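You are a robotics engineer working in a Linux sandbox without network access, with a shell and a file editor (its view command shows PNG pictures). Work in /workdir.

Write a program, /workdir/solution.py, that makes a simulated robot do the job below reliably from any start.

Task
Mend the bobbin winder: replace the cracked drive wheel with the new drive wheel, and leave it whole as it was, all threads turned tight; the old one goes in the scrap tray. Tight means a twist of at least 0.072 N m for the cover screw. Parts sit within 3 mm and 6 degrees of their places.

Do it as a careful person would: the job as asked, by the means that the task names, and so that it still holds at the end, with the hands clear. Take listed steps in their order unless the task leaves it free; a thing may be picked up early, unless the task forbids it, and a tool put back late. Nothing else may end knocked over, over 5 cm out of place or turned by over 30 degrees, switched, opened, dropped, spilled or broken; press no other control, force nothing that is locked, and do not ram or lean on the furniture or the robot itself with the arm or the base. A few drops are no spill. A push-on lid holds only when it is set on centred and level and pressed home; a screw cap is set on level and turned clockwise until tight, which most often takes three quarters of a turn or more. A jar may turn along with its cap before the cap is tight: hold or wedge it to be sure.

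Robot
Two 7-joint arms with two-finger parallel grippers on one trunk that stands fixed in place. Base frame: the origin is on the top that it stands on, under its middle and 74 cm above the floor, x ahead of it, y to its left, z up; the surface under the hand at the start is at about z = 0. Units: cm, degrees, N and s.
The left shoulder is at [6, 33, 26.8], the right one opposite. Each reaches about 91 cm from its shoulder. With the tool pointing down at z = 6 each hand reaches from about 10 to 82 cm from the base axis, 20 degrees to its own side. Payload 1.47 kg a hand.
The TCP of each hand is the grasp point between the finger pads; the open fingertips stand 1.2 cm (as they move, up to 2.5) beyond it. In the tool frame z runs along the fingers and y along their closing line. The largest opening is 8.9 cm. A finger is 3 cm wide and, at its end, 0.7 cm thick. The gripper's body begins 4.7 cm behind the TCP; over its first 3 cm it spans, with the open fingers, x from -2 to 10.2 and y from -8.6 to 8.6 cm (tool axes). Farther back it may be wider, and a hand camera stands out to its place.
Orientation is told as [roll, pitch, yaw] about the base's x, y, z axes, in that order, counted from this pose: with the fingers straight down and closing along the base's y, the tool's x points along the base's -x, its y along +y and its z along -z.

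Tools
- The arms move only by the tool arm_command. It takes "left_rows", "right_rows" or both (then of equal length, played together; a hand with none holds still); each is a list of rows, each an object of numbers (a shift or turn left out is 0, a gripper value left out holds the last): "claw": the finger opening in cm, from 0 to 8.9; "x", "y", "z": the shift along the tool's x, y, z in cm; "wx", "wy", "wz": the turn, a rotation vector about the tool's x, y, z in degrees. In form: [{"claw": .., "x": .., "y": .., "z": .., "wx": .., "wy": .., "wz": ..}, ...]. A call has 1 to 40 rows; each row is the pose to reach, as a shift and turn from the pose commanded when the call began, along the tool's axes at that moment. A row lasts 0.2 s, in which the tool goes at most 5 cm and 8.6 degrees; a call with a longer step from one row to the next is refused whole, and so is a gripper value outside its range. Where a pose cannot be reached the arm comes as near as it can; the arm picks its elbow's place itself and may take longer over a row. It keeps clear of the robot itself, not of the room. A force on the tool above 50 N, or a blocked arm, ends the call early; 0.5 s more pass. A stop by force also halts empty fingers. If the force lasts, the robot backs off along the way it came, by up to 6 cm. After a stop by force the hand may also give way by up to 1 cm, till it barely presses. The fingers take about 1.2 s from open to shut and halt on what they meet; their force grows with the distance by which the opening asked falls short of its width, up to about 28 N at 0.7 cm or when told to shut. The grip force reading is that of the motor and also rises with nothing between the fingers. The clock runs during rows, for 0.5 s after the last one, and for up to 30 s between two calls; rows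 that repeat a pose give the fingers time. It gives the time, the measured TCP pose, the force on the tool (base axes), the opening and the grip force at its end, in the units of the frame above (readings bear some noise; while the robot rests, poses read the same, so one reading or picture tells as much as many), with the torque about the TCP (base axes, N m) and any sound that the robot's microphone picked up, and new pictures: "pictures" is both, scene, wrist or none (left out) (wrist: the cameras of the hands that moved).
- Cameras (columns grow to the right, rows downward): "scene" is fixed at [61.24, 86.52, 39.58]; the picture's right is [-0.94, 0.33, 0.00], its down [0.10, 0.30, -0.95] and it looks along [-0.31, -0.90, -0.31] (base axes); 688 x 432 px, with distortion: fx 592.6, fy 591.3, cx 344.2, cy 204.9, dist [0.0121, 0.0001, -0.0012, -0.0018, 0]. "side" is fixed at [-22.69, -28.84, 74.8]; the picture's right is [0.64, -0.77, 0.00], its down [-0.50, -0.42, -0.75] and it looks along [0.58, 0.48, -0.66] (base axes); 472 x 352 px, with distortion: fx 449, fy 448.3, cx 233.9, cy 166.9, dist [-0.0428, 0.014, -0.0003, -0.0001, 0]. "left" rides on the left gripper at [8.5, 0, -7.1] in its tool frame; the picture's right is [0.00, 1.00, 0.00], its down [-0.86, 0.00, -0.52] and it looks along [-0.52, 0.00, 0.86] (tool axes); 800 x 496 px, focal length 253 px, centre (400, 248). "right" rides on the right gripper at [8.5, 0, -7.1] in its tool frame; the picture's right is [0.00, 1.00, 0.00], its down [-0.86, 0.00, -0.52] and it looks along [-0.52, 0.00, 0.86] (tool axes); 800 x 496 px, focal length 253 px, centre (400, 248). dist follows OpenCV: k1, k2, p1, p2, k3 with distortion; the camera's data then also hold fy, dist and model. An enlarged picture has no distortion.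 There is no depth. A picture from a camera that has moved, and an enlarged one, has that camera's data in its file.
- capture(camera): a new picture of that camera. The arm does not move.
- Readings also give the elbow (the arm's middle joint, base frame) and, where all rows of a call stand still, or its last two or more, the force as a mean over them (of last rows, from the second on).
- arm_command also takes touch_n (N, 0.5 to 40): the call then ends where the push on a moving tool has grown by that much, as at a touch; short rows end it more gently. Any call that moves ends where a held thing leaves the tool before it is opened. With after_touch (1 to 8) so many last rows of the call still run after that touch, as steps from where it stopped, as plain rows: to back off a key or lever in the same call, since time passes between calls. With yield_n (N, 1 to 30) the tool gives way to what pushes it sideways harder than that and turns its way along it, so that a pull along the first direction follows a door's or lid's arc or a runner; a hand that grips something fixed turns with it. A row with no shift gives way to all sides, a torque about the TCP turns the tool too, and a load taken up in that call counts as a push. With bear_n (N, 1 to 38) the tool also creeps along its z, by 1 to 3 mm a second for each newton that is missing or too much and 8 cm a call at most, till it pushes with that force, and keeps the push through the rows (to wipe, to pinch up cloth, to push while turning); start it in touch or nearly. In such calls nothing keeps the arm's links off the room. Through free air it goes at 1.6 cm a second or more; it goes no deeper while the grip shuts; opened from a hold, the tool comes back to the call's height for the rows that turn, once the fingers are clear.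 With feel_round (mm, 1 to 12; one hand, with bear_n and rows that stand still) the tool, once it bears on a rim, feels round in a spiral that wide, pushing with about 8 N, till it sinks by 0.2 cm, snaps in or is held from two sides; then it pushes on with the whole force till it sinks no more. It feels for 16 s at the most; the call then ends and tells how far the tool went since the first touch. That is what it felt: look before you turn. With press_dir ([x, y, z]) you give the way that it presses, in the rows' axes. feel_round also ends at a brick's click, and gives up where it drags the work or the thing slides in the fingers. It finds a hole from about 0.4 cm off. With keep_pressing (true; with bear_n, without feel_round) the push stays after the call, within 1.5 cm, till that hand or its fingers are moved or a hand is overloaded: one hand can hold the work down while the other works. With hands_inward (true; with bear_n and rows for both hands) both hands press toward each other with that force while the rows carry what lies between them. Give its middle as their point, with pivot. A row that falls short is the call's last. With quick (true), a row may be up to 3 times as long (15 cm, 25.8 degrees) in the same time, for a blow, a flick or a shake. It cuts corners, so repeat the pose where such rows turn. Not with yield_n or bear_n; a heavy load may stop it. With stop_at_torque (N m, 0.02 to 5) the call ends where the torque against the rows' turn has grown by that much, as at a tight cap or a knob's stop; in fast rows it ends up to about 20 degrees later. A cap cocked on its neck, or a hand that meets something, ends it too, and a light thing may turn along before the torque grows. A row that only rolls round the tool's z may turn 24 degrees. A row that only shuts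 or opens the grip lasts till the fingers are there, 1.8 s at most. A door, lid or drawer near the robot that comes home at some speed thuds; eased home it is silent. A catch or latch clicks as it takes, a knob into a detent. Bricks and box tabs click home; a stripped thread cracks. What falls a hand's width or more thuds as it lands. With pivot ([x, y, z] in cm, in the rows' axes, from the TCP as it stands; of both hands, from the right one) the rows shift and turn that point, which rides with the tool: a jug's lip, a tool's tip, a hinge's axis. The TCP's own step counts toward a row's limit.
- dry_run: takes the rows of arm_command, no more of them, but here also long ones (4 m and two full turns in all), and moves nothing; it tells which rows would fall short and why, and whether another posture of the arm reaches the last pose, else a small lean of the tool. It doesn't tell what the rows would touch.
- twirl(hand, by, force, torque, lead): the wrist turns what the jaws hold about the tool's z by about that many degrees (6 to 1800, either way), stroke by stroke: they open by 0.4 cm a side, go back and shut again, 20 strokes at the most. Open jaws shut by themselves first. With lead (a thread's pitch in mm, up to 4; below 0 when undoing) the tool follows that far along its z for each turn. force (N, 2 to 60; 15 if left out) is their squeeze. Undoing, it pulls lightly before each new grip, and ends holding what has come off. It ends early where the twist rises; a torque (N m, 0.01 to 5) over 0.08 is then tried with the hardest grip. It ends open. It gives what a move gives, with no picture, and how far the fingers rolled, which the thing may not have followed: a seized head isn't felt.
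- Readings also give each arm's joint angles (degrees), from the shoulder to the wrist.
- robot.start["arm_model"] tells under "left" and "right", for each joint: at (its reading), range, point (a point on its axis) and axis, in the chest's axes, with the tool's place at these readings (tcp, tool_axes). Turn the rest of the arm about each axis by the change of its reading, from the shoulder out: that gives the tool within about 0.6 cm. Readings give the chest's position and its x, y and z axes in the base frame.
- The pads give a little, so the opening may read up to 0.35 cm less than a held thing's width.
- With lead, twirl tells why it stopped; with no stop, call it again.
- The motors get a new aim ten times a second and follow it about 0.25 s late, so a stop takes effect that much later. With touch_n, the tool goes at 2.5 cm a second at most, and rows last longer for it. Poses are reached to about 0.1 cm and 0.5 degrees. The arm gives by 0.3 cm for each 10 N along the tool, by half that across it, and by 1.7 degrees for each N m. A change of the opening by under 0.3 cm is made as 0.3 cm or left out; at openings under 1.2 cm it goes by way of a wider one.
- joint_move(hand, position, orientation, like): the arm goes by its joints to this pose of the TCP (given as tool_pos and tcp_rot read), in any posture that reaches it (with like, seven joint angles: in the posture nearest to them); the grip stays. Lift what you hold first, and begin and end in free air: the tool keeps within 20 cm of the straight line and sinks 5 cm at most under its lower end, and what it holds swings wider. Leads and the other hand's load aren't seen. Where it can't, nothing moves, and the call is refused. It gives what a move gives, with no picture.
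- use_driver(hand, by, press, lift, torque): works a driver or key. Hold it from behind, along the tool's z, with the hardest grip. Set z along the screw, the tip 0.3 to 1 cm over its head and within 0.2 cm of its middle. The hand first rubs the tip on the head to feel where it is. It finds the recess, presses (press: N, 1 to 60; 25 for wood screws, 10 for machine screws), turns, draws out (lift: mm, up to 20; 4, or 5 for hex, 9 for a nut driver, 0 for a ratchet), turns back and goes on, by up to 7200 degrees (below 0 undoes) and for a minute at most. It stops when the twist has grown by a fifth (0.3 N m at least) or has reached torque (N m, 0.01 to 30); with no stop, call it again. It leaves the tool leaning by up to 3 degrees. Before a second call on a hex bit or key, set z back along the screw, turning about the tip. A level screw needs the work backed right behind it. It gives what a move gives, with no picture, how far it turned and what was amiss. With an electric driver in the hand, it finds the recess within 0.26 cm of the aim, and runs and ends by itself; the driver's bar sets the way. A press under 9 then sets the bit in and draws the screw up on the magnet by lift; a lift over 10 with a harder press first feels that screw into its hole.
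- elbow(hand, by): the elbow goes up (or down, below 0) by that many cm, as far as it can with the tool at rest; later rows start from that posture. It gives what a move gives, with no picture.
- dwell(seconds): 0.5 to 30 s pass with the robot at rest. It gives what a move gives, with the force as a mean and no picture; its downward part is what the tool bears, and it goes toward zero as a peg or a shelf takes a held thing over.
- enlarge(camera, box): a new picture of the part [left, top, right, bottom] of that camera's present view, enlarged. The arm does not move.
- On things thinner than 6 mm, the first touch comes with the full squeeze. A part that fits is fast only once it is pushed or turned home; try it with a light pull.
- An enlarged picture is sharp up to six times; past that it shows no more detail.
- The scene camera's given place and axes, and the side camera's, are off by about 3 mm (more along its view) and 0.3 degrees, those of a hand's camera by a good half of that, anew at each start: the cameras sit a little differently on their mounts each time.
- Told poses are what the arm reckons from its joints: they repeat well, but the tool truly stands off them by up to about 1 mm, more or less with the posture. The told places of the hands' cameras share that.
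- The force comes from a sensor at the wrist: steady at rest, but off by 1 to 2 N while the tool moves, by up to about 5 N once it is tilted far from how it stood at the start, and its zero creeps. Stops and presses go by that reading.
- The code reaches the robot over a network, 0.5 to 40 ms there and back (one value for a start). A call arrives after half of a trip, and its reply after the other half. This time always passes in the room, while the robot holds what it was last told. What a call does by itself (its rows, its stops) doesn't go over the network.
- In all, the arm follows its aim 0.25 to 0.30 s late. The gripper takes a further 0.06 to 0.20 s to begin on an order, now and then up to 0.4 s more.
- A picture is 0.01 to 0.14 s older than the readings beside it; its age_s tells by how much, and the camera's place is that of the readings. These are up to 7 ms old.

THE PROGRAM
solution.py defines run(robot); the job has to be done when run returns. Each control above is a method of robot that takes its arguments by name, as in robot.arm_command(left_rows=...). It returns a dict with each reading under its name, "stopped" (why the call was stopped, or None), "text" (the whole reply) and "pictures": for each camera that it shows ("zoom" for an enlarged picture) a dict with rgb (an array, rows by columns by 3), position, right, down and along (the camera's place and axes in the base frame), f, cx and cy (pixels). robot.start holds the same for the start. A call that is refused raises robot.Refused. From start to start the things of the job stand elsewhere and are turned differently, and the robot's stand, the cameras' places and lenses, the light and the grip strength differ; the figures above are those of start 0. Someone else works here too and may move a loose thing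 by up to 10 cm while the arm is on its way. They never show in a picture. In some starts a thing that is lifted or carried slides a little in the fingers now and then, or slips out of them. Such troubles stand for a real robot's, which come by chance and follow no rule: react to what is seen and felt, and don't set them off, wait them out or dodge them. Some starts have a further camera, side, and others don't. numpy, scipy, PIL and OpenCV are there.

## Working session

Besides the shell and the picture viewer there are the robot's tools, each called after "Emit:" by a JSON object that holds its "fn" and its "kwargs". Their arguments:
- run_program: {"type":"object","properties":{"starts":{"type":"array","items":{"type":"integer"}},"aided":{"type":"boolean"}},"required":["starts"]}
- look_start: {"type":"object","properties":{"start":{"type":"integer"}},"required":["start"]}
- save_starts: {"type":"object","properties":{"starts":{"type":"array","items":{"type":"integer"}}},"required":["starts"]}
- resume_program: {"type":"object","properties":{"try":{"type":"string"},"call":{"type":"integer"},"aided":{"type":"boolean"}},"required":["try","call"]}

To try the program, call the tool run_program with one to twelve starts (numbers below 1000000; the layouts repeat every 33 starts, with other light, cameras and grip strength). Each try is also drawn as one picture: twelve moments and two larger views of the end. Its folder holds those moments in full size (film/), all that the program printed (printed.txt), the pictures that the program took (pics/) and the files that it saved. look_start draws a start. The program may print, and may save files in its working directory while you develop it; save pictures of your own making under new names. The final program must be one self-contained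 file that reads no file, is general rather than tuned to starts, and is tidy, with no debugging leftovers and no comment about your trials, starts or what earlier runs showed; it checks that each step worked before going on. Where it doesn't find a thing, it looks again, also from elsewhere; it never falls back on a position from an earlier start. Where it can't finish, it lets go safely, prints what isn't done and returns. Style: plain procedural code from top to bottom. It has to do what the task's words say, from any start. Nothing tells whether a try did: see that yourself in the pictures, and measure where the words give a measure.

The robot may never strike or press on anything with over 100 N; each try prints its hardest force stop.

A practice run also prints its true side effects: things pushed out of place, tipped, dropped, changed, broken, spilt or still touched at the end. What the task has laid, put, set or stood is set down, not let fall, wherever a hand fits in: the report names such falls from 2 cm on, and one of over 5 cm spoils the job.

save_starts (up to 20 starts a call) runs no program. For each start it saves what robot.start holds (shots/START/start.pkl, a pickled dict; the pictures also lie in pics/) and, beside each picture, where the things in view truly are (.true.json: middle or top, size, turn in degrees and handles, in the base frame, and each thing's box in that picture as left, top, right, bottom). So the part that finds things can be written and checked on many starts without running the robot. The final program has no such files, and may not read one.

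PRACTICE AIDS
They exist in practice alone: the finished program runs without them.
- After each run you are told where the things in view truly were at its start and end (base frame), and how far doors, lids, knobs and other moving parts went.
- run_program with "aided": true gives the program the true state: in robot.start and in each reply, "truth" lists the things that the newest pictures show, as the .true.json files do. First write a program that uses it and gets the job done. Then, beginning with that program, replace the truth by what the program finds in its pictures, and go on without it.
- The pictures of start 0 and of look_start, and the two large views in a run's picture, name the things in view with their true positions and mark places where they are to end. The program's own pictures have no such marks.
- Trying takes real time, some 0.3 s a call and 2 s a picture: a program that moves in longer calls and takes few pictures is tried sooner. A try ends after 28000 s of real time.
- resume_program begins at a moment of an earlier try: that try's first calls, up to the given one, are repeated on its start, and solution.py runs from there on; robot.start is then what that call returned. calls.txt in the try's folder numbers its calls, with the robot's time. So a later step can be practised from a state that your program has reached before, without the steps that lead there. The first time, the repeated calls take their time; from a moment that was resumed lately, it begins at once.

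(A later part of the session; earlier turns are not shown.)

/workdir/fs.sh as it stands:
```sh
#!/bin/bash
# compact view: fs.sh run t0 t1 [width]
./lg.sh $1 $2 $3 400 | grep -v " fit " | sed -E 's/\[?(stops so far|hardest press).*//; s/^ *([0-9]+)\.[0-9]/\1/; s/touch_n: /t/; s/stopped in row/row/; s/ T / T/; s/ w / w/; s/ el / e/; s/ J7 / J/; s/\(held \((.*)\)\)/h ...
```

```bash
cd /workdir && ls | head -80 && wc -l src/*.py && cat build.sh && cat hi.sh && ls -d runs/* 2>/dev/null | tail -20
```

```text
__pycache__
build.sh
cal1.py
cal2.py
cal3.py
cal4.py
cal5.py
cal6.py
cal7.py
cal8.py
camchk.py
cc.py
col.py
crop.py
dev.py
e1.py
e2.py
ed.py
ex0.py
exp.py
exp1.py
exp2.py
exp3.py
exp4.py
exp5.py
exp6.py
exp6h.py
exp7.py
exp8.py
exp8b.py
exp8h.py
exp9.py
fk.py
fnd.py
fq.sh
fs.sh
hi.sh
ins.sh
lay.py
lays.py
lg.sh
lib0.py
mont.py
mot.py
off.py
off2.py
offs.py
pics
pk.py
posts.py
posts2.py
posts3.py
rec.py
rec2.py
rs.sh
runs
sc.py
shots
solution.py
src
src_028
src_034
src_044
src_048
src_057
src_068
src_075
src_077
st.sh
start0
survey.py
survey.txt
survey2.py
sv.py
t1.py
t10.py
t2.py
t3.py
t4.py
  340 src/p1.py
  295 src/p2.py
  316 src/p3.py
  969 src/p4.py
 1920 total
#!/bin/bash
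# ./build.sh [dev [extra python]]
cd /workdir; cat src/p1.py src/p2.py src/p3.py src/p4.py > solution.py
if [ -n "$1" ]; then cat dev.py >> solution.py; echo "$2" >> solution.py; fi
python3 -m py_compile solution.py && wc -l solution.py
#!/bin/bash
./fs.sh $1 $2 $3 150 | grep -E " > |RECOG.*True|SCREW|MISHAP|DROP|forearm" | sed -E 's/\(\[[^]]* 8.0\] 0\) ?//; s/ cpu.*//; s/<run_path>.//' | cut -c1-125 | head -${4:-40}
runs/080_start148
runs/080_start152
runs/080_start153
runs/080_start155
runs/080_start156
runs/080_start157
runs/080_start158
runs/081_start152
runs/082_start152
runs/083_start138
runs/084_start152
runs/085_start152
runs/086_start103
runs/086_start109
runs/086_start121
runs/086_start129
runs/086_start136
runs/086_start142
runs/086_start147
runs/086_start96
```

```bash
cd /workdir && cp -r src src_086 && cat src/p1.py
```

```text
"""Mend the bobbin winder: take it apart, swap the drive wheel, and put it together again.

The right hand does the work and looks with its own camera before every grasp and every fit.
The left hand holds the winder down while the collar is pulled. Units: cm, degrees, N, N m.
A pose is a pair of a position and a rotation matrix in the base frame.
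"""
import itertools

import cv2
import numpy as np
from scipy.spatial.transform import Rotation

UP = np.array([0.0, 0.0, 1.0])
ZERO = np.zeros(3)
LEVEL = np.eye(3)
DOWN = np.diag([-1.0, 1.0, -1.0])
BASE = {'left': np.array([6.0, 33.0, 0.0]), 'right': np.array([6.0, -33.0, 0.0])}
LENS_PLACE = np.array([8.5, 0.0, -7.1])
LENS_AXES = np.array([[0.0, -0.856, -0.517], [1.0, 0.0, 0.0], [0.0, -0.517, 0.856]])

SPINDLE_TIP = 11.04
SCREWS = {'first screw': 4.4, 'second screw': -4.4}
THREAD, PITCH = 6 * 360, 0.07
SEAT = {'old wheel': 5.82, 'new wheel': 5.82, 'cover': 5.5, 'collar': 8.54, 'bobbin': 9.39, 'driver': 0.5}
HEAD_TIGHT, HEAD_FREE = 8.8, 9.25    # heights of a screw's top
RECESS, SCREW_LENGTH = 0.32, 1.6
PRESS = 0.33                        # how far the screwdriver's tip is aimed under the floor of a recess
POST_TOP, COVER_TOP = 8.12, 8.4
STAND_TOP = 3.98
HOLDERS = [('stand', (-6, 0, 4.9)), ('stand', (-3.5, 0, 4.9)), ('collar', (0, 0, 1.6))]     # for a screw's top
SCREW_LEAN = -13                    # keeps the hand clear of the screwdriver in its stand
TRAY_FLOOR = 0.4
TIGHT = 0.15                        # the twist to reach: twice what counts as tight
GOOD_MATCH, FAIR_MATCH = 0.65, 0.45   # shares of a thing's edges that a picture has to show
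FIXED = (0, 0, 0, 0, 0, 0)
TRIES = 6
SLIPPED = 'left the tool'           # how the robot tells that the fingers have lost a thing
LOOKOUTS = [(0, 32), (50, 32), (-35, 32), (25, 48), (75, 36, -40), (10, 24)]
NUDGES = [ZERO, (0.5, 0, 0), (-0.5, 0, 0), (0, 0.5, 0), (0, -0.5, 0)]

now = {}                # the newest readings, and the robot itself
aim = {}                # the pose last commanded to each hand
where = {}              # for each thing, what it rests on or is held by, and its pose on that
lost = set()            # the things that have fallen, and lie no one knows how
views = []              # the first wide pictures of the table
unwound = dict.fromkeys(SCREWS, 0)      # how far each screw is turned out
twisted = {}            # for each thing, how far the hand's yaw on it was from the thing's own heading
mount = np.zeros(6)     # how the right camera sits off its told place: shift, then turn


class Mishap(Exception):
    """A step did not work out."""


class Cramped(Mishap):
    """A hand cannot get where it is needed."""


# ---------------------------------------------------------------- geometry

def unit(v):
    return v / np.linalg.norm(v, axis=-1, keepdims=True)


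def turn(vector):
    return Rotation.from_rotvec(vector, degrees=True).as_matrix()


def rotvec(matrix):
    return Rotation.from_matrix(matrix).as_rotvec(degrees=True)


def spin(angle):
    return turn([0, 0, angle])


def wrap(angle):
    return (angle + 180) % 360 - 180


def heading(v):
    return np.degrees(np.arctan2(v[1], v[0]))


def span(a, b):
    """Distance between two points, seen from above."""
    return float(np.hypot(a[0] - b[0], a[1] - b[1]))


def at_height(p, z):
    return np.array([p[0], p[1], z], float)


def attitude(yaw, lean=0.0):
    """Tool axes with the fingers down, leaned about their closing line."""
    return spin(yaw) @ turn([0, lean, 0]) @ DOWN


def yaw_of(axes):
    return heading(axes[:, 1]) - 90


def tilt_of(axes):
    return np.degrees(np.arccos(np.clip(axes[2, 2], -1, 1)))


def fingertip(width):
    """How far the fingertips stand beyond the TCP at this opening."""
    return np.sqrt(5.5 ** 2 - (width / 2 - 0.9) ** 2) - 3.0


def compose(a, b):
    return a[0] + a[1] @ b[0], a[1] @ b[1]


def inverse(a):
    return -a[0] @ a[1], a[1].T


def raised(pose, by):
    return pose[0] + by * UP, pose[1]


def drawn_back(pose, by):
    """A tool's pose, drawn back along the fingers; raised instead where they lie rather level."""
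    return (pose[0] - by * pose[1][:, 2], pose[1]) if tilt_of(pose[1]) > 135 else raised(pose, by)


def tool_pose(hand='right'):
    axes = Rotation.from_euler('xyz', now[hand + '_tcp_rot'], degrees=True).as_matrix() @ DOWN
    return np.array(now[hand + '_tool_pos'], float), axes


def pose_of(name, changes=()):
    """A thing's pose in the base frame, with trial changes to it and to what it rests on."""
    if name in ('table', 'hand'):
        return tool_pose() if name == 'hand' else (ZERO, LEVEL)
    support, at, axes = where[name]
    if name in changes:
        at, axes = at + changes[name][:3], turn(changes[name][3:]) @ axes
    return compose(pose_of(support, changes), (at, axes))


def attach(name, support, pose=None):
    """Note that a thing now rests on this support, at this pose in the base frame."""
    where[name] = (support, *compose(inverse(pose_of(support)), pose or pose_of(name)))


def lose(name):
    attach(name, 'table')
    lost.add(name)


def is_lying(name):
    return tilt_of(pose_of(name)[1]) > 25


def family(name):
    """A thing and all that rests on it."""
    return [name] + [member for other in where if where[other][0] == name for member in family(other)]


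def in_hand():
    return next((name for name in where if where[name][0] == 'hand'), None)


def slant():
    """How far the held thing is from upright in the fingers; below 0 where its top is toward the camera."""
    axes = DOWN @ where[in_hand()][2]
    return tilt_of(axes) * (1 if axes[0, 2] > 0.1 or abs(axes[1, 2]) > 0.25 else -1)


# ---------------------------------------------------------------- shapes of the things

def lathe(at, axes, profile, rings=(), sides=()):
    """A round solid; rings (r, z, points) and sides (r, z0, z1, points) are its visible edges."""
    return dict(at=at, axes=axes, profile=np.array(profile, float), rings=rings, sides=sides)


def block(at, axes, low, high, edges=False, wall=np.inf):
    """A box; with a wall's thickness it is hollow and open below."""
    return dict(at=at, axes=axes, low=np.array(low, float), high=np.array(high, float), edges=edges, wall=wall)


def hole(at, axes, r):
    """The rim of a hole in a level face."""
    return lathe(at, axes, [(r, -0.1), (r, 0)], [(r, 0.001, 20)])


def bobbin(at, axes):
    profile = [(1.283, 0), (1.283, 0.14), (1.177, 0.141), (1.177, 1.069), (1.283, 1.07), (1.283, 1.16)]
    rings = [(1.283, 0.14, 40), (1.283, 1.07, 40), (1.283, 1.161, 50), (0.314, 1.161, 20)]
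    return [lathe(at, axes, profile, rings)]


def collar(at, axes):
    profile = [(1.511, 0.02), (1.511, 0.826), (1.465, 0.889)]
    rings = [(1.511, 0.02, 50), (1.511, 0.826, 50), (1.465, 0.89, 30), (0.305, 0.89, 24)]
    return [lathe(at, axes, profile, rings, [(1.511, 0.2, 0.7, 3)])]


def wheel(at, axes):
    profile = [(2, 0), (2.2, 0.2), (2.2, 0.7), (2, 0.9), (0.9, 0.911), (0.9, 2), (0.8, 2.1)]
    rings = [(2.2, 0.2, 50), (2.2, 0.7, 30), (1.712, 0.912, 60), (0.8, 2.101, 20), (0.433, 2.101, 24),
             (1.712, -0.001, 60), (0.433, -0.001, 24)]
    return [lathe(at, axes, profile, rings, [(0.9, 1.1, 1.9, 4)])]


def cover(at, axes):
    holes = [hole(at + axes @ [x, 0, 2.9], axes, r) for x, r in ((0, 0.48), (-4.4, 0.31), (4.4, 0.31))]
    return [block(at, axes, [-5.41, -2.9, 0], [5.41, 2.9, 2.9], True, 0.3),
            block(at, axes @ DOWN, [-5.11, -2.6, -2.6], [5.11, 2.6, 0], True, 0), *holes]


def screw(at, axes):
    """A screw, with its origin in the middle of the head's top."""
    profile = [(0.17, -SCREW_LENGTH), (0.25, -1.49), (0.25, -0.431), (0.432, -0.43), (0.432, -0.1), (0.37, 0)]
    rings = [(0.432, -0.43, 24), (0.432, -0.1, 14), (0.37, 0.001, 24), (0.285, 0.001, 24), (0.25, -1.49, 24)]
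    return [lathe(at, axes, profile, rings, [(0.432, -0.35, -0.15, 2), (0.25, -1.4, -0.5, 10)])]


def driver(at, axes):
    """The screwdriver, with its origin at the tip."""
    profile = [(0.06, 0), (0.24, 0.35), (0.24, 1.1), (0.3, 1.413), (0.3, 6.969), (0.59, 6.97),
               (1.257, 7.471), (1.257, 14.1), (1.1, 14.45)]
    rings = [(0.3, 1.413, 30), (1.257, 7.471, 50), (1.103, 14.451, 50)]
    return [lathe(at, axes, profile, rings, [(0.3, 1.6, 6, 20), (1.292, 7.9, 13.7, 14)])]


def stand(at, axes):
    """The screwdriver's stand, with its origin on the table under the screwdriver's hole."""
    holes = [hole(at + axes @ [x, 0, STAND_TOP], axes, r) for x, r in ((0, 0.376), (-3.5, 0.312), (-6, 0.312))]
    return [block(at, axes, [-7.49, -2.48, 0], [2.5, 2.48, STAND_TOP], True), *holes]


def winder(at, axes):
    """The bare winder's works, with the origin on the table under the spindle."""
    spindle = lathe(at, axes, [(0.415, 5.5), (0.415, 8.51), (0.283, 8.56), (0.283, 10.94), (0.183, SPINDLE_TIP)],
                    [(0.283, 10.94, 24), (0.183, SPINDLE_TIP + 0.001, 16), (0.415, 8.51, 16)], [(0.283, 8.8, 10.7, 10)])
    posts = [lathe(at + x * axes[:, 0], axes, [(0.55, 5.5), (0.55, 8.02), (0.45, POST_TOP)],
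                   [(0.245, POST_TOP + 0.001, 20), (0.55, 8.02, 20)], [(0.55, 6, 7.8, 4)]) for x in SCREWS.values()]
    pinion = lathe(at + 2.755 * axes[:, 0], axes, [(0.495, 5.5), (0.495, 6.8), (0.355, 6.96)], [(0.355, 6.961, 14)])
    return [spindle, *posts, pinion]


def body(at, axes):
    """The winder's body: a box whose rounded top edges show as outlines against the table."""
    rims = [lathe(at + axes @ start, axes @ turn(swing), [(0.5, 0), (0.5, length)], sides=[(0.5, 1, length - 1, n)])
            for start, swing, length, n in (([-6.5, 5.5, 5], [0, 90, 0], 19, 24), ([-6.5, -5.5, 5], [0, 90, 0], 19, 24),
                                            ([-6.5, 5.5, 5], [90, 0, 0], 11, 12), ([12.5, 5.5, 5], [90, 0, 0], 11, 12))]
    return [*rims, block(at, axes, [-7, -6, 0], [13, 6, 5]), block(at, axes, [-6.5, -5.5, 0], [12.5, 5.5, 5.49])]


def fingers(at, axes):
    half, tip = now['right_width'] / 2, fingertip(now['right_width']) + 0.05
    return [block(at, axes, [-1.55, half - 0.05, -5], [1.55, half + 1.3, tip]),
            block(at, axes, [-1.55, -half - 1.3, -5], [1.55, 0.05 - half, tip])]


SHAPE = {'bobbin': bobbin, 'collar': collar, 'old wheel': wheel, 'new wheel': wheel, 'cover': cover,
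         'first screw': screw, 'second screw': screw, 'driver': driver, 'stand': stand,
         'winder': winder, 'body': body}


def bounds(name, axes):
    """The low and high corners of the box round a thing that is turned this way about its origin."""
    solid = SHAPE[name](ZERO, LEVEL)[0]
    if 'profile' in solid:
        points = [(r * np.cos(a), r * np.sin(a), z) for r, z in solid['profile'] for a in np.arange(24) * np.pi / 12]
    else:
        points = list(itertools.product(*zip(solid['low'], solid['high'])))
    return (points @ axes.T).min(0), (points @ axes.T).max(0)


def size_of(name, axes=LEVEL):
    return np.ptp(bounds(name, axes), axis=0)


def middle_of(name, axes):
    """The way from the origin of a thing that is turned this way to its middle, or to that of its handle."""
    return np.mean(bounds(name, axes), axis=0) + 3.5 * (name == 'driver') * axes[:, 2]


def resting(name, at, axes):
    """The pose of a thing that is turned this way and lies with its middle over a place."""
    return at - at_height(middle_of(name, axes), bounds(name, axes)[0][2]), axes


# How each thing looks from above: patches of (colour, height, middle, half size, from, to), where
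# from and to bound the distance from the rectangle of that half size.
ROUND = (0, 0)
SIGNS = {
    'winder': [('cream', 5.5, (3, 0), (10, 6), -1.6, -0.3), ('table', 5.5, (3, 0), (10, 6), 0.4, 2),
               ('red', 5.6, (10.2, 3), ROUND, -1, 1.4)],
    'tray': [('red', 1.6, ROUND, (5.5, 4.5), -2.5, 0), ('not red', 1.6, ROUND, (5.5, 4.5), 0.4, 1.5),
             ('table', 1.6, ROUND, (5.5, 4.5), 0.4, 2.5)],
    'stand': [('yellow', 15, ROUND, ROUND, -1, 1.1), ('yellow', 8.3, ROUND, ROUND, -1, 1.1),
              ('wood', STAND_TOP, (-2.5, 0), (5, 2.5), -3, 0),
              ('table', STAND_TOP, (-2.5, 0), (5, 2.5), 0.4, 2)],
    'leaflet': [('table', 0, (0, -1.5), (21, 1.4), -2, 0), ('not table', 0, (0, 1.5), (21, 1.4), -2, 0),
                ('not table', 0, (0, 9.6), (21, 9.6), -10, 0), ('table', 0, (0, 9.6), (21, 9.6), 0, 3)],
    'new wheel': [('not table', 0.9, ROUND, ROUND, -1, 1.3), ('not table', 0.9, ROUND, ROUND, 1.3, 1.9),
                  ('not dark', 1.3, ROUND, ROUND, -1, 1.3),
                  *[('table', 0.6, 3.4 * spin(angle)[:2, 0], ROUND, -1, 0.7) for angle in range(0, 360, 45)]],
}
HEADINGS = {'winder': range(0, 360, 4), 'tray': range(0, 180, 6), 'stand': range(0, 360, 8),
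            'leaflet': range(-180, 0, 3), 'new wheel': [0]}

# What a thing may fall on, as colour and height, and the turns in which it may then lie.
FLOORS = {'table': ('table', 0.0), 'tray': ('red', TRAY_FLOOR), 'winder': ('cream', 5.5), 'cover': ('grey', 2.9),
          'stand': ('wood', STAND_TOP)}
RESTS = {name: [(0, -tilt, 0) for tilt in tilts] + [(90, 0, 0), (-90, 0, 0)] * (name == 'cover')
         for names, tilts in ((['bobbin', 'collar'], (0, 90)), (['old wheel', 'new wheel'], (0, 90, 135, 180)),
                              (['cover'], (0, 90, 180, 270)), (['driver'], [90]), (SCREWS, [78])) for name in names}

# The room that each thing takes: boxes of (middle, half size, height).
BULK = {
    'winder': [((3, 0), (10, 6), 5.5), (ROUND, (0.3, 0.3), SPINDLE_TIP), (ROUND, (5, 0.6), 8.2)],
    'body': [((10.2, 3), (0.4, 0.4), 11), ((10.2, 3), (1.6, 1.6), 5.8), ((10.2, -3), (1, 1), 9.5)],
    'cover': [(ROUND, (5.4, 2.9), 2.9)],
    'first screw': [(ROUND, (0.45, 0.45), 0)],
    'second screw': [(ROUND, (0.45, 0.45), 0)],
    'collar': [(ROUND, (1.4, 1.4), 0.9)],
    'bobbin': [(ROUND, (1.2, 1.2), 1.2)],
    'old wheel': [(ROUND, (2, 2), 2.1)],
    'new wheel': [(ROUND, (2, 2), 2.1)],
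    'driver': [(ROUND, (1.3, 1.3), 14.6)],
    'stand': [((-2.5, 0), (5, 2.5), STAND_TOP), ((-2.5, 0), (7.5, 1.5), 0.7)],
    'tray': [(ROUND, (5.5, 4.5), TRAY_FLOOR), *[((x, 0), (0.2, 4.5), 2.2) for x in (-5.3, 5.3)],
             *[((0, y), (5.5, 0.2), 2.2) for y in (-4.3, 4.3)]],
    'leaflet': [((0, 9.65), (21, 9.65), 26.5)],
    'wall': [((0, 50), (200, 50), 200)],
}

# How each thing is held: its width, the fingertips' height over its foot, and the opening beforehand.
GRIP = {'bobbin': (2.56, 0.22, 4.6), 'collar': (3.0, 0.16, 4.8), 'cover': (5.8, 1.0, 8.0),
        'old wheel': (1.8, 1.1, 3.4), 'new wheel': (1.8, 1.1, 3.4), 'driver': (2.6, 9.8, 5.0),
        'first screw': (0.88, -0.8, 2.0), 'second screw': (0.88, -0.8, 2.0)}
```

```bash
cd /workdir && cat src/p2.py
```

```text
# ---------------------------------------------------------------- finding things by colour

def camera(picture, change=0):
    """The camera of a picture; the right one is corrected by what is known of its mount."""
    offset = (mount + change) * (picture['hand'] == 'right')
    u, _, vt = np.linalg.svd(np.column_stack([picture['right'], picture['down'], picture['along']]))
    axes = u @ vt
    return dict(eye=picture['position'] + axes @ offset[:3], axes=axes @ turn(offset[3:]), f=picture['f'],
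                middle=np.array([picture['cx'], picture['cy']]) - 0.5, size=picture['rgb'].shape[1::-1])


def project(cam, points):
    d = (points - cam['eye']) @ cam['axes']
    return cam['middle'] + cam['f'] * d[..., :2] / np.maximum(d[..., 2:], 1e-3)


def sample(image, pixels, border=cv2.BORDER_REPLICATE):
    flat = np.clip(pixels, -9, 9999).astype(np.float32).reshape(len(pixels), -1, 2)
    values = cv2.remap(image, flat, None, cv2.INTER_LINEAR, borderMode=border)
    return values.reshape(pixels.shape[:-1] + image.shape[2:])


def colours(picture):
    """How much each pixel is of each named colour, judged against the green of the table."""
    if 'colours' not in picture:
        r, g, b = np.log(cv2.GaussianBlur(picture['rgb'].astype(np.float32), (0, 0), 0.8) + 3).transpose(2, 0, 1)
        u, v = r - g, b - g
        counts, us, vs = np.histogram2d(u[g > 3.5], v[g > 3.5], 40, [[-0.44, -0.04]] * 2)
        counts = cv2.GaussianBlur(counts, (0, 0), 1.5)
        peaks = (counts == cv2.dilate(counts, np.ones((7, 7)))) * counts
        i, j = np.unravel_index((peaks * us[:-1, None] ** 4 * vs[:-1] ** 2).argmax(), counts.shape)
        u, v = u - np.float32(us[i] + 0.005), v - np.float32(vs[j] + 0.005)
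        off = np.hypot(u, v)
        light = g - (np.median(g[off < 0.04]) if (off < 0.04).any() else np.median(g))
        gleam = g - cv2.medianBlur(np.uint8(45 * g + 0.5), int(picture['f'] / 7) | 1) / np.float32(45)
        speckle = cv2.GaussianBlur(np.minimum(np.abs(gleam), 0.25), (0, 0), picture['f'] / 250)

        def above(x, limit, soft):
            return np.clip((x - limit) / soft + 0.5, 0, 1)
        picture['colours'] = {
            'table': above(-off, -0.085, 0.06),
            'dark': above(-light, 0.45, 0.4) * above(-u, -0.4, 0.1),
            'cream': above(-np.hypot(u - 0.2, v - 0.04), -0.1, 0.06) * above(light, -0.1, 0.3),
            'grey': above(-np.hypot(u - 0.12, v - 0.17), -0.11, 0.06) * above(-speckle, -0.12, 0.06),
            'red': above(u, 0.5, 0.2) * above(v, -0.16, 0.1),
            'wood': above(u, 0.34, 0.1) * above(-v, 0.05, 0.08) * above(v, -0.65, 0.2),
            'yellow': above(-v, 0.35, 0.2) * above(-u, -0.5, 0.1)}
    return picture['colours']


def grid(middle, reach, step):
    """Places on the table within a square around the middle."""
    line = np.arange(-round(reach / step), round(reach / step) + 1) * step
    x, y = np.meshgrid(middle[0] + line, middle[1] + line, indexing='ij')
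    return np.dstack([x, y, 0 * x])


def plan(pictures, kind, places):
    """How much each place shows a colour in any of the pictures, or with 'not', in none."""
    found = np.max([sample(colours(picture)[kind.split()[-1]], project(camera(picture), places), cv2.BORDER_CONSTANT)
                    for picture in pictures], axis=0)
    return 1 - found if kind.startswith('not') else found


def box_distance(local, middle, half):
    d = np.abs(local[..., :2] - middle) - half
    return np.linalg.norm(np.maximum(d, 0), axis=-1) + np.minimum(d.max(-1), 0)


def search(pictures, name, middle, reach):
    """The best match of a thing's colour patches near the middle, as (score, pose)."""
    size = max(np.hypot(*np.abs(mid) + half) + far for _, _, mid, half, _, far in SIGNS[name])
    step = float(np.clip(size / 26, reach / 250, 1.0))
    places, stamp = grid(middle, reach + size, step), grid(ROUND, size, step)
    maps = [plan(pictures, kind, places + z * UP) for kind, z, *_ in SIGNS[name]]
    near = np.hypot(places[..., 0] - middle[0], places[..., 1] - middle[1]) < reach
    best = -1.0, None
    for yaw in HEADINGS[name]:
        score = near.astype(np.float32)
        for found, (_, _, mid, half, inner, outer) in zip(maps, SIGNS[name]):
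            d = box_distance(stamp @ spin(yaw), mid, half)
            patch = np.clip(np.minimum(d - inner, outer - d) / step + 0.5, 0, 1).astype(np.float32)
            score *= cv2.filter2D(found, -1, patch / patch.sum())
        k = np.unravel_index(score.argmax(), score.shape)
        if score[k] > best[0]:
            best = float(score[k]), (places[k], spin(yaw))
    return best


def strays(picture, name):
    """The places where a picture shows something unknown of about this thing's size, the likeliest first."""
    def meet(pixels, z):
        rays = np.c_[(pixels - cam['middle']) / cam['f'], np.ones(len(pixels))] @ cam['axes'].T
        return cam['eye'] + rays * (z - cam['eye'][2]) / np.minimum(rays[:, 2:], -0.1)

    def is_over_support(points):
        at, axes = pose_of(support)
        return support == 'table' or box_distance((points - at) @ axes, *BULK[support][0][:2]) < -0.3
    cam, shown, own, found = camera(picture), colours(picture), family(name), []
    for support, (kind, height) in FLOORS.items():
        floor = pose_of(support)[0][2] + height
        mask = np.uint8(shown['yellow'] > 0.5 if name == 'driver' else shown[kind] < 0.5)[::2, ::2]
        for z in np.arange(floor + 0.5, 16) if name != 'driver' else ():
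            points = meet(2 * np.c_[columns, rows], z)
            mask[rows, columns] = (room(points, own) > 0.3) & (z > floor + 1 or is_over_support(points))
        _, _, stats, middles = cv2.connectedComponentsWithStats(mask.copy())
        for count, at in zip(stats[1:, cv2.CC_STAT_AREA], meet(2 * middles[1:], floor + size_of(name).min() / 2)):
            area = count * (2 * (at - cam['eye']) @ cam['axes'][:, 2] / cam['f']) ** 2
            misfit = abs(np.log(area / np.sort(size_of(name))[1:].prod() / 0.7))
            if misfit < 1.4 and support not in (name, *lost) and is_over_support(at) and room(at, own) > 0:
                found.append((misfit + span(at, pose_of(name)[0]) / 15 + (room(at, own) < 0.8), at_height(at, floor)))
    return [at for _, at in sorted(found, key=lambda stray: stray[0]) if visible(picture['fingers'], at[None], cam)[0]]


# ---------------------------------------------------------------- measuring things by their edges

def outline(solid, eye):
    """Points on a solid's edges, with the edges' directions."""
    points, along = [np.zeros((0, 3))], [np.zeros((0, 3))]
    for r, z, n in solid.get('rings', ()):
        a = np.linspace(0, 2 * np.pi, n, endpoint=False)
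        points.append(np.c_[r * np.cos(a), r * np.sin(a), np.full(n, z)])
        along.append(np.c_[-np.sin(a), np.cos(a), np.zeros(n)])
    ex, ey, _ = (eye - solid['at']) @ solid['axes']
    for r, z0, z1, n in solid.get('sides', ()):
        for side in (-1, 1):
            a = np.arctan2(ey, ex) + side * np.arccos(r / max(r, np.hypot(ex, ey)))
            points.append(np.c_[np.full(n, r * np.cos(a)), np.full(n, r * np.sin(a)), np.linspace(z0, z1, n)])
            along.append(np.tile(UP, (n, 1)))
    if solid.get('edges'):
        (x0, y0, z0), (x1, y1, z1) = solid['low'], solid['high']
        corners = [(x0, y0), (x1, y0), (x1, y1), (x0, y1)]
        for i, corner in enumerate(corners):
            for a, b, n in (((*corners[i - 1], z1), (*corner, z1), 30 if i % 2 else 24),
                            ((*corners[i - 1], z0), (*corner, z0), 14), ((*corner, z0), (*corner, z1), 5)):
                points.append(np.linspace(a, b, n + 2)[1:-1])
                along.append(np.tile(unit(np.subtract(b, a)), (n, 1)))
    return solid['at'] + np.vstack(points) @ solid['axes'].T, np.vstack(along) @ solid['axes'].T


def solids_of(names, changes=()):
    return [solid for name in names if name in SHAPE for solid in SHAPE[name](*pose_of(name, changes))]


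def outlines(names, eye, changes=()):
    """The edge points of these things, with their directions and the name of the thing for each."""
    parts = [(*outline(solid, eye), name) for name in names for solid in solids_of([name], changes)]
    points, along, owners = zip(*parts)
    return np.vstack(points), np.vstack(along), np.repeat(owners, [len(part) for part in points])


def inside(solid, points):
    q = (points - solid['at']) @ solid['axes']
    if 'profile' in solid:
        r, z = solid['profile'].T
        return np.hypot(q[..., 0], q[..., 1]) < np.interp(q[..., 2], z, r, 0, 0) - 0.004
    low, high, wall = solid['low'], solid['high'], solid['wall']
    within = np.all((q > low + 0.004) & (q < high - 0.004), axis=-1)
    within[within] = np.any((q[within] < low + (wall, wall, 0)) | (q[within] > high - wall), axis=-1)
    return within


def visible(solids, points, cam):
    depths = np.r_[np.arange(0.03, 1, 0.04), np.arange(1, 4, 0.08), np.arange(4, 18, 0.25)]
    rays = points[:, None] + unit(cam['eye'] - points)[:, None] * depths[:, None]
    pixels = project(cam, points)
    clear = np.all((pixels > 4) & (pixels < np.array(cam['size']) - 5), axis=1)
    for solid in solids:
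        clear[clear] = ~inside(solid, rays[clear]).any(1)
    return clear


def tone(picture):
    """The smoothed picture, with its dark parts brought up. Also notes how grainy it is."""
    if 'tone' not in picture:
        smooth = cv2.GaussianBlur(np.sqrt(picture['rgb'].astype(np.float32) / 255 + 0.01), (0, 0), 0.9)
        picture['tone'] = smooth
        picture['grain'] = float(np.median(np.linalg.norm(smooth[2::5, ::5] - smooth[:-2:5, ::5], axis=-1)) / 2)
    return picture['tone']


def nearest_edges(picture, pixels, tangents, reach):
    """For each pixel, how far across its edge the picture has one, and how clear that one is."""
    normals = tangents @ [[0, 1], [-1, 0]]
    d = np.arange(-reach - 1, reach + 1.01, 0.5)
    line = pixels[:, None, None] + d[:, None, None] * normals[:, None, None]
    values = sample(tone(picture), line + np.array([[-2], [0], [2]]) * tangents[:, None, None]).mean(2)
    d, slope = d[3:-3], np.linalg.norm(values[:, 4:] - values[:, :-4], axis=-1) / 2
    before, here, after = slope[:, :-2], slope[:, 1:-1], slope[:, 2:]
    peak = (here >= before) & (here > after)
    k = np.arange(len(pixels)), np.argmax(peak * np.sqrt(here) * np.exp(-0.8 * (d / reach) ** 2), axis=1)
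    shift = 0.25 * (after[k] - before[k]) / (np.abs(2 * here[k] - before[k] - after[k]) + 1e-9)
    clearness = peak[k] * np.clip((here[k] - picture['grain']) / 0.016, 0, 1) ** 2
    return d[k[1]] + np.clip(shift, -0.25, 0.25), clearness, normals


def motions(name, points, owners, cam, changes):
    """How the edge points move, as the camera sees them, with each of a thing's six freedoms."""
    if name == 'mount':
        origin, frame, share = cam['eye'], cam['axes'], -1
    else:
        origin, frame = pose_of(name, changes)[0], pose_of(where[name][0], changes)[1]
        share = np.isin(owners, family(name))[:, None]
    return ([share * axis + 0 * points for axis in frame.T]
            + [share * np.cross(np.radians(axis), points - origin) for axis in frame.T])


def fit(pictures, slacks, start=ZERO, reaches=(0.35, 0.2, 0.12, 0.07, 0.04)):
    """Adjust the poses of things until their edges lie on those of the pictures.

    slacks tells for each thing how far it may be off in shift and turn; start is a first shift for
    the first of them. Returns the changes, and for each thing the share of its edges that was found.
    """
    names = [name for name in slacks if name != 'mount']
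    prior = (np.concatenate(list(slacks.values())) + 1e-4) ** -2
    x = np.r_[start, np.zeros(len(prior) - 3)]
    changes = dict(zip(slacks, x.reshape(-1, 6)))
    for reach in reaches:
        solids, rows = solids_of(where, changes), []
        for picture in pictures:
            cam = camera(picture, changes.get('mount', 0))
            points, along, owners = outlines(names, cam['eye'], changes)
            clear = visible(solids + picture['fingers'], points, cam)
            if clear.sum() < 10:
                return changes, dict.fromkeys(names + ['all', 'count'], 0.0)
            points, along, owners = points[clear], along[clear], owners[clear]
            pixels = project(cam, points)
            tangents = unit(project(cam, points + 0.01 * along) - pixels + 1e-9)
            window = max(3, round(reach * cam['f'] / np.linalg.norm(points.mean(0) - cam['eye'])))
            gap, weight, normals = nearest_edges(picture, pixels, tangents, window)
            moves = np.array([move for name in slacks for move in motions(name, points, owners, cam, changes)])
            slopes = ((project(cam, points + 1e-3 * moves) - pixels) * normals).sum(-1).T / 1e-3
            rows.append((slopes, gap, weight, owners))
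        slopes, gaps, weights, owners = map(np.concatenate, zip(*rows))
        step = 0 * x
        for scale in np.geomspace(window, max(0.8, window / 5), 6):
            w = weights / (1 + ((gaps - slopes @ step) / scale) ** 2) ** 2 / (4 * scale ** 2)
            step = np.linalg.solve(slopes.T @ (slopes * w[:, None]) + np.diag(prior), slopes.T @ (w * gaps) - prior * x)
        x += step
    found = (weights > 0.03) & (np.abs(gaps - slopes @ step) < 1.5)
    shares = {name: found[owners == name].sum() / max(12, np.sum(owners == name)) for name in names}
    return changes, dict(shares, all=found.sum() / max(40, len(found)), count=found.sum())


def best_shift(picture, name, shifts, changes=(), blur=0.0):
    """The shift that lays a thing's edges best on the picture's, and by what factor it stands out."""
    cam = camera(picture)
    points, along, _ = outlines([name], cam['eye'], changes)
    clear = visible(solids_of([name, where[name][0]], changes), points, cam)
    if clear.sum() < 10:
        return ZERO, 0.0
    points, along = points[clear], along[clear]
    across = unit(project(cam, points + 0.01 * along) - project(cam, points)) @ [[0, 1], [-1, 0]]
    across *= max(1.0, blur * cam['f'] / np.linalg.norm(points[0] - cam['eye']))
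    pixels = project(cam, points + shifts[:, None])
    slopes = np.linalg.norm(sample(tone(picture), pixels + across) - sample(tone(picture), pixels - across), axis=-1)
    scores = np.sqrt(slopes).mean(1)
    return shifts[scores.argmax()], scores.max() / np.median(scores)


def detail(picture):
    """How much each pixel lies within fine, sharp detail, such as a screw's thread."""
    if 'detail' not in picture:
        logs = cv2.GaussianBlur(np.log(picture['rgb'].astype(np.float32) + 12), (0, 0), 1.5)
        fine = logs - cv2.GaussianBlur(logs, (0, 0), 6)
        slope = np.sqrt((cv2.Sobel(fine, -1, 1, 0) ** 2 + cv2.Sobel(fine, -1, 0, 1) ** 2).sum(-1))
        sharp = np.clip(slope / max(np.median(slope), 0.03) / 2 - 1.4, 0, 1)
        picture['detail'] = cv2.erode(cv2.dilate(sharp, np.ones((7, 7))), np.ones((13, 13)))
    return picture['detail']


def best_silhouette(picture, pose, shifts):
    """The shift that lays a screw best over fine detail with plain ground round it, and how well that fits."""
    cam, middle = camera(picture), pose[0] - SCREW_LENGTH / 2 * pose[1][:, 2]
    line = unit(middle - cam['eye'])
    side = unit(np.cross(line, pose[1][:, 2]))
    points = middle + grid(ROUND, 1.3, 0.13) @ [side, np.cross(side, line), line]
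    covered = inside(screw(*pose)[0], points[:, :, None] + np.arange(-1, 1, 0.05)[:, None] * line).any(-1)
    border = ~covered & (cv2.distanceTransform(np.uint8(~covered), cv2.DIST_L2, 5) < 3.1)
    within, around = (sample(detail(picture), project(cam, points[part] + shifts[:, None])).mean(1)
                      for part in (covered, border))
    scores = within * (1 - around)
    return shifts[scores.argmax()], scores.max()


def adopt(changes):
    for name, change in changes.items():
        if name == 'mount':
            mount[:] += change
        else:
            support, at, axes = where[name]
            where[name] = support, at + change[:3], turn(change[3:]) @ axes
```

```bash
cd /workdir && cat src/p3.py
```

```text
# ---------------------------------------------------------------- room for the hands

def hand_points(opening):
    """Points all over the fingers, and points all over the rest of a hand, in the tool frame."""
    def fill(*boxes):
        lines = [[np.linspace(a, b, int((b - a) / 1.5) + 2) for a, b in box] for box in boxes]
        return np.vstack([np.stack(np.meshgrid(*axes), -1).reshape(-1, 3) for axes in lines])
    y = opening / 2
    tips = fill([(-1.5, 1.5), (-y - 0.9, y + 0.9), (-1, fingertip(opening))],
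                [(-2, 2), (-y - 3.5, y + 3.5), (-4.7, -2)])
    palm = fill([(-2, 2.5), (-min(7, y + 4.8), min(7, y + 4.8)), (-7.7, -4.7)])
    lens = fill([(7, 10.4), (-2.4, 2.4), (-7.7, -6.2)], [(2, 11.4), (-2.4, 2.4), (-10.2, -7.8)])
    wrist = [spin(angle) @ [5.6, 0, z] for angle in range(0, 360, 20) for z in (-8.4, -11, -14, -17, -21, -25)]
    return tips, np.vstack([palm, lens, wrist])


def room(points, but=()):
    """How far each point is from the things on the table, the named ones left out."""
    least = np.full(points.shape[:-1], 99.0)
    for name in where:
        if name in BULK and name not in (*but, *lost, *family('hand')):
            at, axes = pose_of(name)
            local = (points - at) @ axes
            for middle, half, height in BULK[name]:
                over = np.maximum(local[..., 2] - height, -local[..., 2] - 1)
                if name == 'leaflet':
                    over = np.maximum(over, 0.5 * local[..., 2] - 0.866 * local[..., 1])
                least = np.minimum(least, np.maximum(box_distance(local, middle, half), over))
    return least


def carried(points, poses):
    return np.array([at + points @ axes.T for at, axes in poses])


def is_level(pose):
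    return tilt_of(pose[1]) < 130


def wrist_is_clear(poses):
    """Whether a hand that lies level points across the arm, so that its wrist is on top, and has room for that."""
    return all(abs(roll_at('right', at, yaw_of(axes))) > 42 and room(at - 27 * axes[:, 2] + 6 * UP) > 8.5
               for at, axes in filter(is_level, poses))


def keeps_apart(points, way):
    """Whether these points of the right hand keep well off the raised left hand along a way."""
    gaps = np.linalg.norm(carried(points, [aim['right'], *way]) - aim['left'][0] - 7 * UP, axis=-1).min(1)
    return aim['left'][0][2] < 30 or gaps.min() > min(14, gaps[0] - 1)


def has_room(pose, opening, working_on):
    """Whether a hand fits at this pose; its fingers may come close to what they work on."""
    wrist = pose[0] - 31 * pose[1][:, 2]
    if (wrist[2] < 38 and span(wrist, BASE['right']) < 16) or not wrist_is_clear([pose]):
        return False
    tips, body = (carried(points, [pose]) for points in hand_points(opening))
    near = [name for name in family(working_on) if name != 'body']
    return room(tips + 0.3 * UP, near).min() > 0.3 and min(room(body).min(), body[..., 2].min()) > 0.8


def free_spots(radius, count):
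    """Empty places on the table for a thing of this radius, the handiest first."""
    spindle = pose_of('winder')[0]
    places = grid(spindle, 44, 1.0)
    green = plan(views, 'table', places)
    for name in where:
        if where[name][0] == 'table' and name in GRIP:
            green[np.linalg.norm(places - pose_of(name)[0], axis=-1) < 4] = 1
    margin = np.minimum(cv2.distanceTransform(np.uint8(green > 0.4), cv2.DIST_L2, 5), room(places)) - radius
    out = np.linalg.norm(places - BASE['right'], axis=-1)
    cost = (np.linalg.norm(places - spindle, axis=-1) + 3 * np.maximum(7 - margin, 0)
            + 3 * np.maximum(np.abs(out - 40) - 13, 0) + 3 * np.maximum(24 - np.linalg.norm(places, axis=-1), 0)
            + 3 * np.maximum(30 - np.linalg.norm(places - BASE['left'], axis=-1), 0))
    spots = []
    for k in np.argsort(cost, axis=None):
        spot = places.reshape(-1, 3)[k]
        if margin.flat[k] > 2.5 and all(span(spot, other) > 6 for other in spots):
            spots.append(spot)
            if len(spots) == count:
                break
    return spots


# ---------------------------------------------------------------- moving the hands

def call(control, **arguments):
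    try:
        now.update(getattr(now['robot'], control)(**arguments))
    except now['robot'].Refused as reason:
        raise Mishap(f'the robot refuses: {reason}') from None
    heard = now['text'].partition('heard:')[2]
    if 'snap' in heard or 'pop' in heard:
        now['snapped'] = heard.rfind('snap') > heard.rfind('pop')


def force(hand='right'):
    return np.array(now[hand + '_ft_force'], float)


def steps(start, poses, shift=4.8, swing=8.4):
    """The poses, with more between them so that no step is too long."""
    out = []
    for at, axes in poses:
        line, w = at - start[0], rotvec(start[1].T @ axes)
        n = int(np.ceil(max(1, np.linalg.norm(line) / shift, np.linalg.norm(w) / swing)))
        out += [(start[0] + line * k / n, start[1] @ turn(w * k / n)) for k in range(1, n + 1)]
        start = at, axes
    return out


def as_rows(hand, poses, claw=None):
    rows, w = [], ZERO
    for pose in poses:
        shift, axes = compose(inverse(aim[hand]), pose)
        short = rotvec(axes)
        w = min(short, short - 360 * unit(short + 1e-12), key=lambda v: np.linalg.norm(v - w))
        rows.append(dict(zip(('x', 'y', 'z', 'wx', 'wy', 'wz'), np.round(np.r_[shift, w], 4).tolist())))
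        if claw is not None:
            rows[-1]['claw'] = float(claw)
    return rows


def reachable(*legs):
    """Whether the arms can follow these legs one after another; each is a hand and its poses."""
    stages = [dict(aim)]
    for hand, poses in legs:
        stages += [{**stages[-1], hand: pose} for pose in poses]
    rows = {hand + '_rows': as_rows(hand, [stage[hand] for stage in stages[1:]]) for hand, _ in legs}
    try:
        return 'every row is in reach' in now['robot'].dry_run(**rows)['text']
    except now['robot'].Refused:
        return False


def play(hand, poses, claw=None, **options):
    """Move a hand through the poses. Returns why it was stopped, if it was."""
    for k in range(0, len(poses), 40):
        part = poses[k:k + 40]
        call('arm_command', **{hand + '_rows': as_rows(hand, part, claw)}, **options)
        stopped = now['stopped']
        if not stopped and 'bear_n' not in options and np.linalg.norm(tool_pose(hand)[0] - part[-1][0]) > 1.6:
            stopped = 'the arm fell short'
        follow_aim(hand, part, stopped, 'bear_n' in options)
        name = in_hand()
        if name and hand == 'right' and (now['right_width'] < 0.6 * now['held width'] or SLIPPED in str(stopped)):
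            lose(name)
            raise Mishap(f'the {name} slipped out of the fingers')
        if stopped:
            return stopped
    return None


def follow_aim(hand, poses, stopped, pressed):
    """Keep track of the commanded pose, from which the next rows will count."""
    at, axes = tool_pose(hand)
    if stopped:
        line = steps(aim[hand], poses, 0.05, 0.5)
        poses = [min(line, key=lambda p: np.linalg.norm(p[0] - at) + 4 * np.linalg.norm(p[1] - axes))]
    off, twist = at - poses[-1][0], rotvec(poses[-1][1].T @ axes)
    if pressed:
        share = 1.0
    elif np.linalg.norm(force(hand)) > 2.5 and not stopped:
        share = 0.0
    elif np.linalg.norm(off) > 0.25 or np.linalg.norm(twist) > 1.2:
        share = 1.0
    else:
        share = 0.0 if stopped else 0.25
    aim[hand] = poses[-1][0] + share * off, poses[-1][1] @ turn(share * twist)


def move(pose, hand='right', shift=4.8, **options):
    """Move a hand along a straight line. Where the right arm falls short, it goes on with a lower elbow."""
    for _ in range(4):
        stopped = play(hand, steps(aim[hand], [pose], shift), **options)
        if stopped or hand == 'left' or aim[hand][0][2] < pose[0][2] + 0.3 or now['right_elbow'][2] < 38:
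            break
        call('elbow', hand=hand, by=-4)
    return stopped


def set_claw(opening, hand='right'):
    play(hand, [aim[hand]], opening)


def press(hand, push):
    """Lower a hand onto what is close under it, until it pushes with this force or something snaps home."""
    wanted = force(hand)[2] + push
    move(raised(aim[hand], -2.1), hand, 0.25, touch_n=4)
    for _ in range(10):
        missing = wanted - force(hand)[2]
        if missing < 1.5 or now.get('snapped') or move(raised(aim[hand], -min(0.4, 0.025 * missing)), hand, 0.08):
            break
    return wanted - force(hand)[2] < 5


def roll_at(hand, at, yaw):
    """The wrist's roll: 0 when the camera faces away from the arm's base."""
    return wrap(yaw - heading(at - BASE[hand]) - 180)


def present_roll(hand):
    joint = now[hand + '_joint angles'][6] * (1 if hand == 'left' else -1)
    return joint + wrap(roll_at(hand, aim[hand][0], yaw_of(aim[hand][1])) - joint)


def arcs(hand, goal):
    """Ways to the goal round the arm's base, seen from above: the direct one, then one that keeps closer in.

    They keep wide of the trunk and the base. A level hand turns only while upright, or its wrist would flip over.
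    """
    def polar(at, axes):
        return np.r_[heading(at - BASE[hand]), span(at, BASE[hand]), roll_at(hand, at, yaw_of(axes)),
                     rotvec(spin(-yaw_of(axes)) @ axes @ DOWN)]
    first, last = polar(*aim[hand]), polar(*goal)
    first[2] = present_roll(hand)
    is_far = abs(last[2] - first[2]) > 30 or span(aim[hand][0], goal[0]) > 12
    for most in (99, 28) if is_far else (99,):
        between = [np.r_[min(knot[0], 68), np.clip(knot[1], 24, most), knot[2], ZERO if level else knot[3:]]
                   for knot, level in ((first, is_level(aim[hand])), (last, is_level(goal)))
                   if is_far and (level or knot[0] > 72 or not 22 < knot[1] < most)]
        arc = [first]
        for a, b in zip([first] + between, between + [last]):
            d = b - a
            n = max(1, np.hypot(np.radians(d[0]) * max(a[1], b[1]), d[1]) / 5.5,
                    np.hypot(d[0] + d[2], np.linalg.norm(d[3:])) / 20)
            arc += list(np.linspace(a, b, int(np.ceil(n)) + 1)[1:])
        yield [(BASE[hand] + spin(v[0])[:, 0] * v[1], spin(v[0] + v[2] + 180) @ turn(v[3:]) @ DOWN) for v in arc]


def route(hand, goal, then=()):
    """A way to the goal that is just high enough to clear everything.

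    Gives None where the arm could not follow that way, and then these further poses.
    """
    def lifted(lowest):
        return [raised(pose, z) for pose, z in zip(arc, np.linspace(*np.maximum(ends, lowest), len(arc)))]

    def is_clear(way):
        swept = carried(points, steps(way[0], way, 2.5, 20))
        margin = min(2.0 if len(way) > 2 else 0.8, from_wall - 0.3)
        return swept[..., 2].min() > 0.8 and room(swept).min() > margin and wrist_is_clear(way[1:])
    points = np.vstack(hand_points(now[hand + '_width']))
    if hand == 'right' and in_hand():
        at, axes = tool_pose()
        points = np.vstack([points, (outlines([in_hand()], at)[0][::3] - at) @ axes, where[in_hand()][1]])
    ends, from_wall = (aim[hand][0][2], goal[0][2]), room(carried(points, [raised(aim[hand], 60)])).min()
    heights = np.arange(min(ends), max(*ends, 44) + 1)
    for arc in arcs(hand, goal):
        if is_clear(lifted(heights[-1])):
            lowest = next(z for z in heights if is_clear(lifted(z)))
            way = lifted(lowest)
            way = [way[0]] * 2 * bool(lowest > ends[0]) + way[1:] + [way[-1], goal] * bool(lowest > ends[1])
            if hand == 'left' or keeps_apart(points, way):
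                return way if reachable((hand, way + list(then))) else None
    return None


def travel(goals, hand='right', claw=None):
    """Take a hand through free air to the first of these poses that it can reach."""
    for goal in goals:
        way = route(hand, goal)
        if way:
            quick = not (is_level(aim[hand]) or is_level(goal))
            stopped = play(hand, steps(aim[hand], way, *((6, 21) if quick else (2, 8))), claw, quick=quick)
            if stopped:
                raise Mishap(f'the {hand} hand was stopped on its way: {stopped}')
            if quick and now[hand + '_elbow'][2] < 46 and goal[0][2] > 7:
                call('elbow', hand=hand, by=30)
            return goal
    raise Mishap(f'the {hand} hand cannot get there')


def straighten():
    """Bring the right hand upright about where it is, if it lies level."""
    at, axes = aim['right']
    if is_level(aim['right']):
        travel((at_height(at, z), attitude(yaw_of(axes) + swing)) for swing in (0, 45, -45, 90, -90) for z in (20, 28))


def make_reachable(pose):
    """Lower the right elbow until the hand can go straight on to this pose."""
    for _ in range(6):
        if reachable(('right', [pose])):
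            return
        if now['right_elbow'][2] > 38:
            call('elbow', hand='right', by=-4)
    raise Mishap('the right arm cannot reach down there')


def stances(at, leans=(0,), yaws=range(0, 360, 20), most=165):
    """Pairs of yaw and lean for the right hand at a place, the easiest first."""
    def effort(stance):
        roll = roll_at('right', at, stance[0])
        if in_hand() and abs(slant()) > 30:     # a hand that has to lie level points best across the arm
            return abs(abs(roll) - 95) + 0.1 * abs(roll - present_roll('right'))
        return abs(roll) + 0.6 * abs(roll - present_roll('right')) + 25 * abs(stance[1])
    return sorted(((yaw, lean) for yaw in yaws for lean in leans if abs(roll_at('right', at, yaw)) < most), key=effort)


def pick(options, complaint):
    """The first of the options; after each mishap in this step, the next one, as far as they go."""
    first = list(itertools.islice(options, now['mishaps'] + 1))
    if not first:
        raise Cramped(complaint)
    return first[-1]


def choose(options, goal, opening, working_on, rise):
    """An option whose goal has room for the right hand and can be reached from above. For a lying thing, the first."""
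    poses = ((option, goal(*option)) for option in options)
    good = (option for option, pose in poses
            if has_room(pose, opening, working_on) and route('right', drawn_back(pose, rise), [pose]))
    return pick(itertools.islice(good, 1 if is_lying(working_on) else None), f'the hand cannot get at the {working_on}')
```

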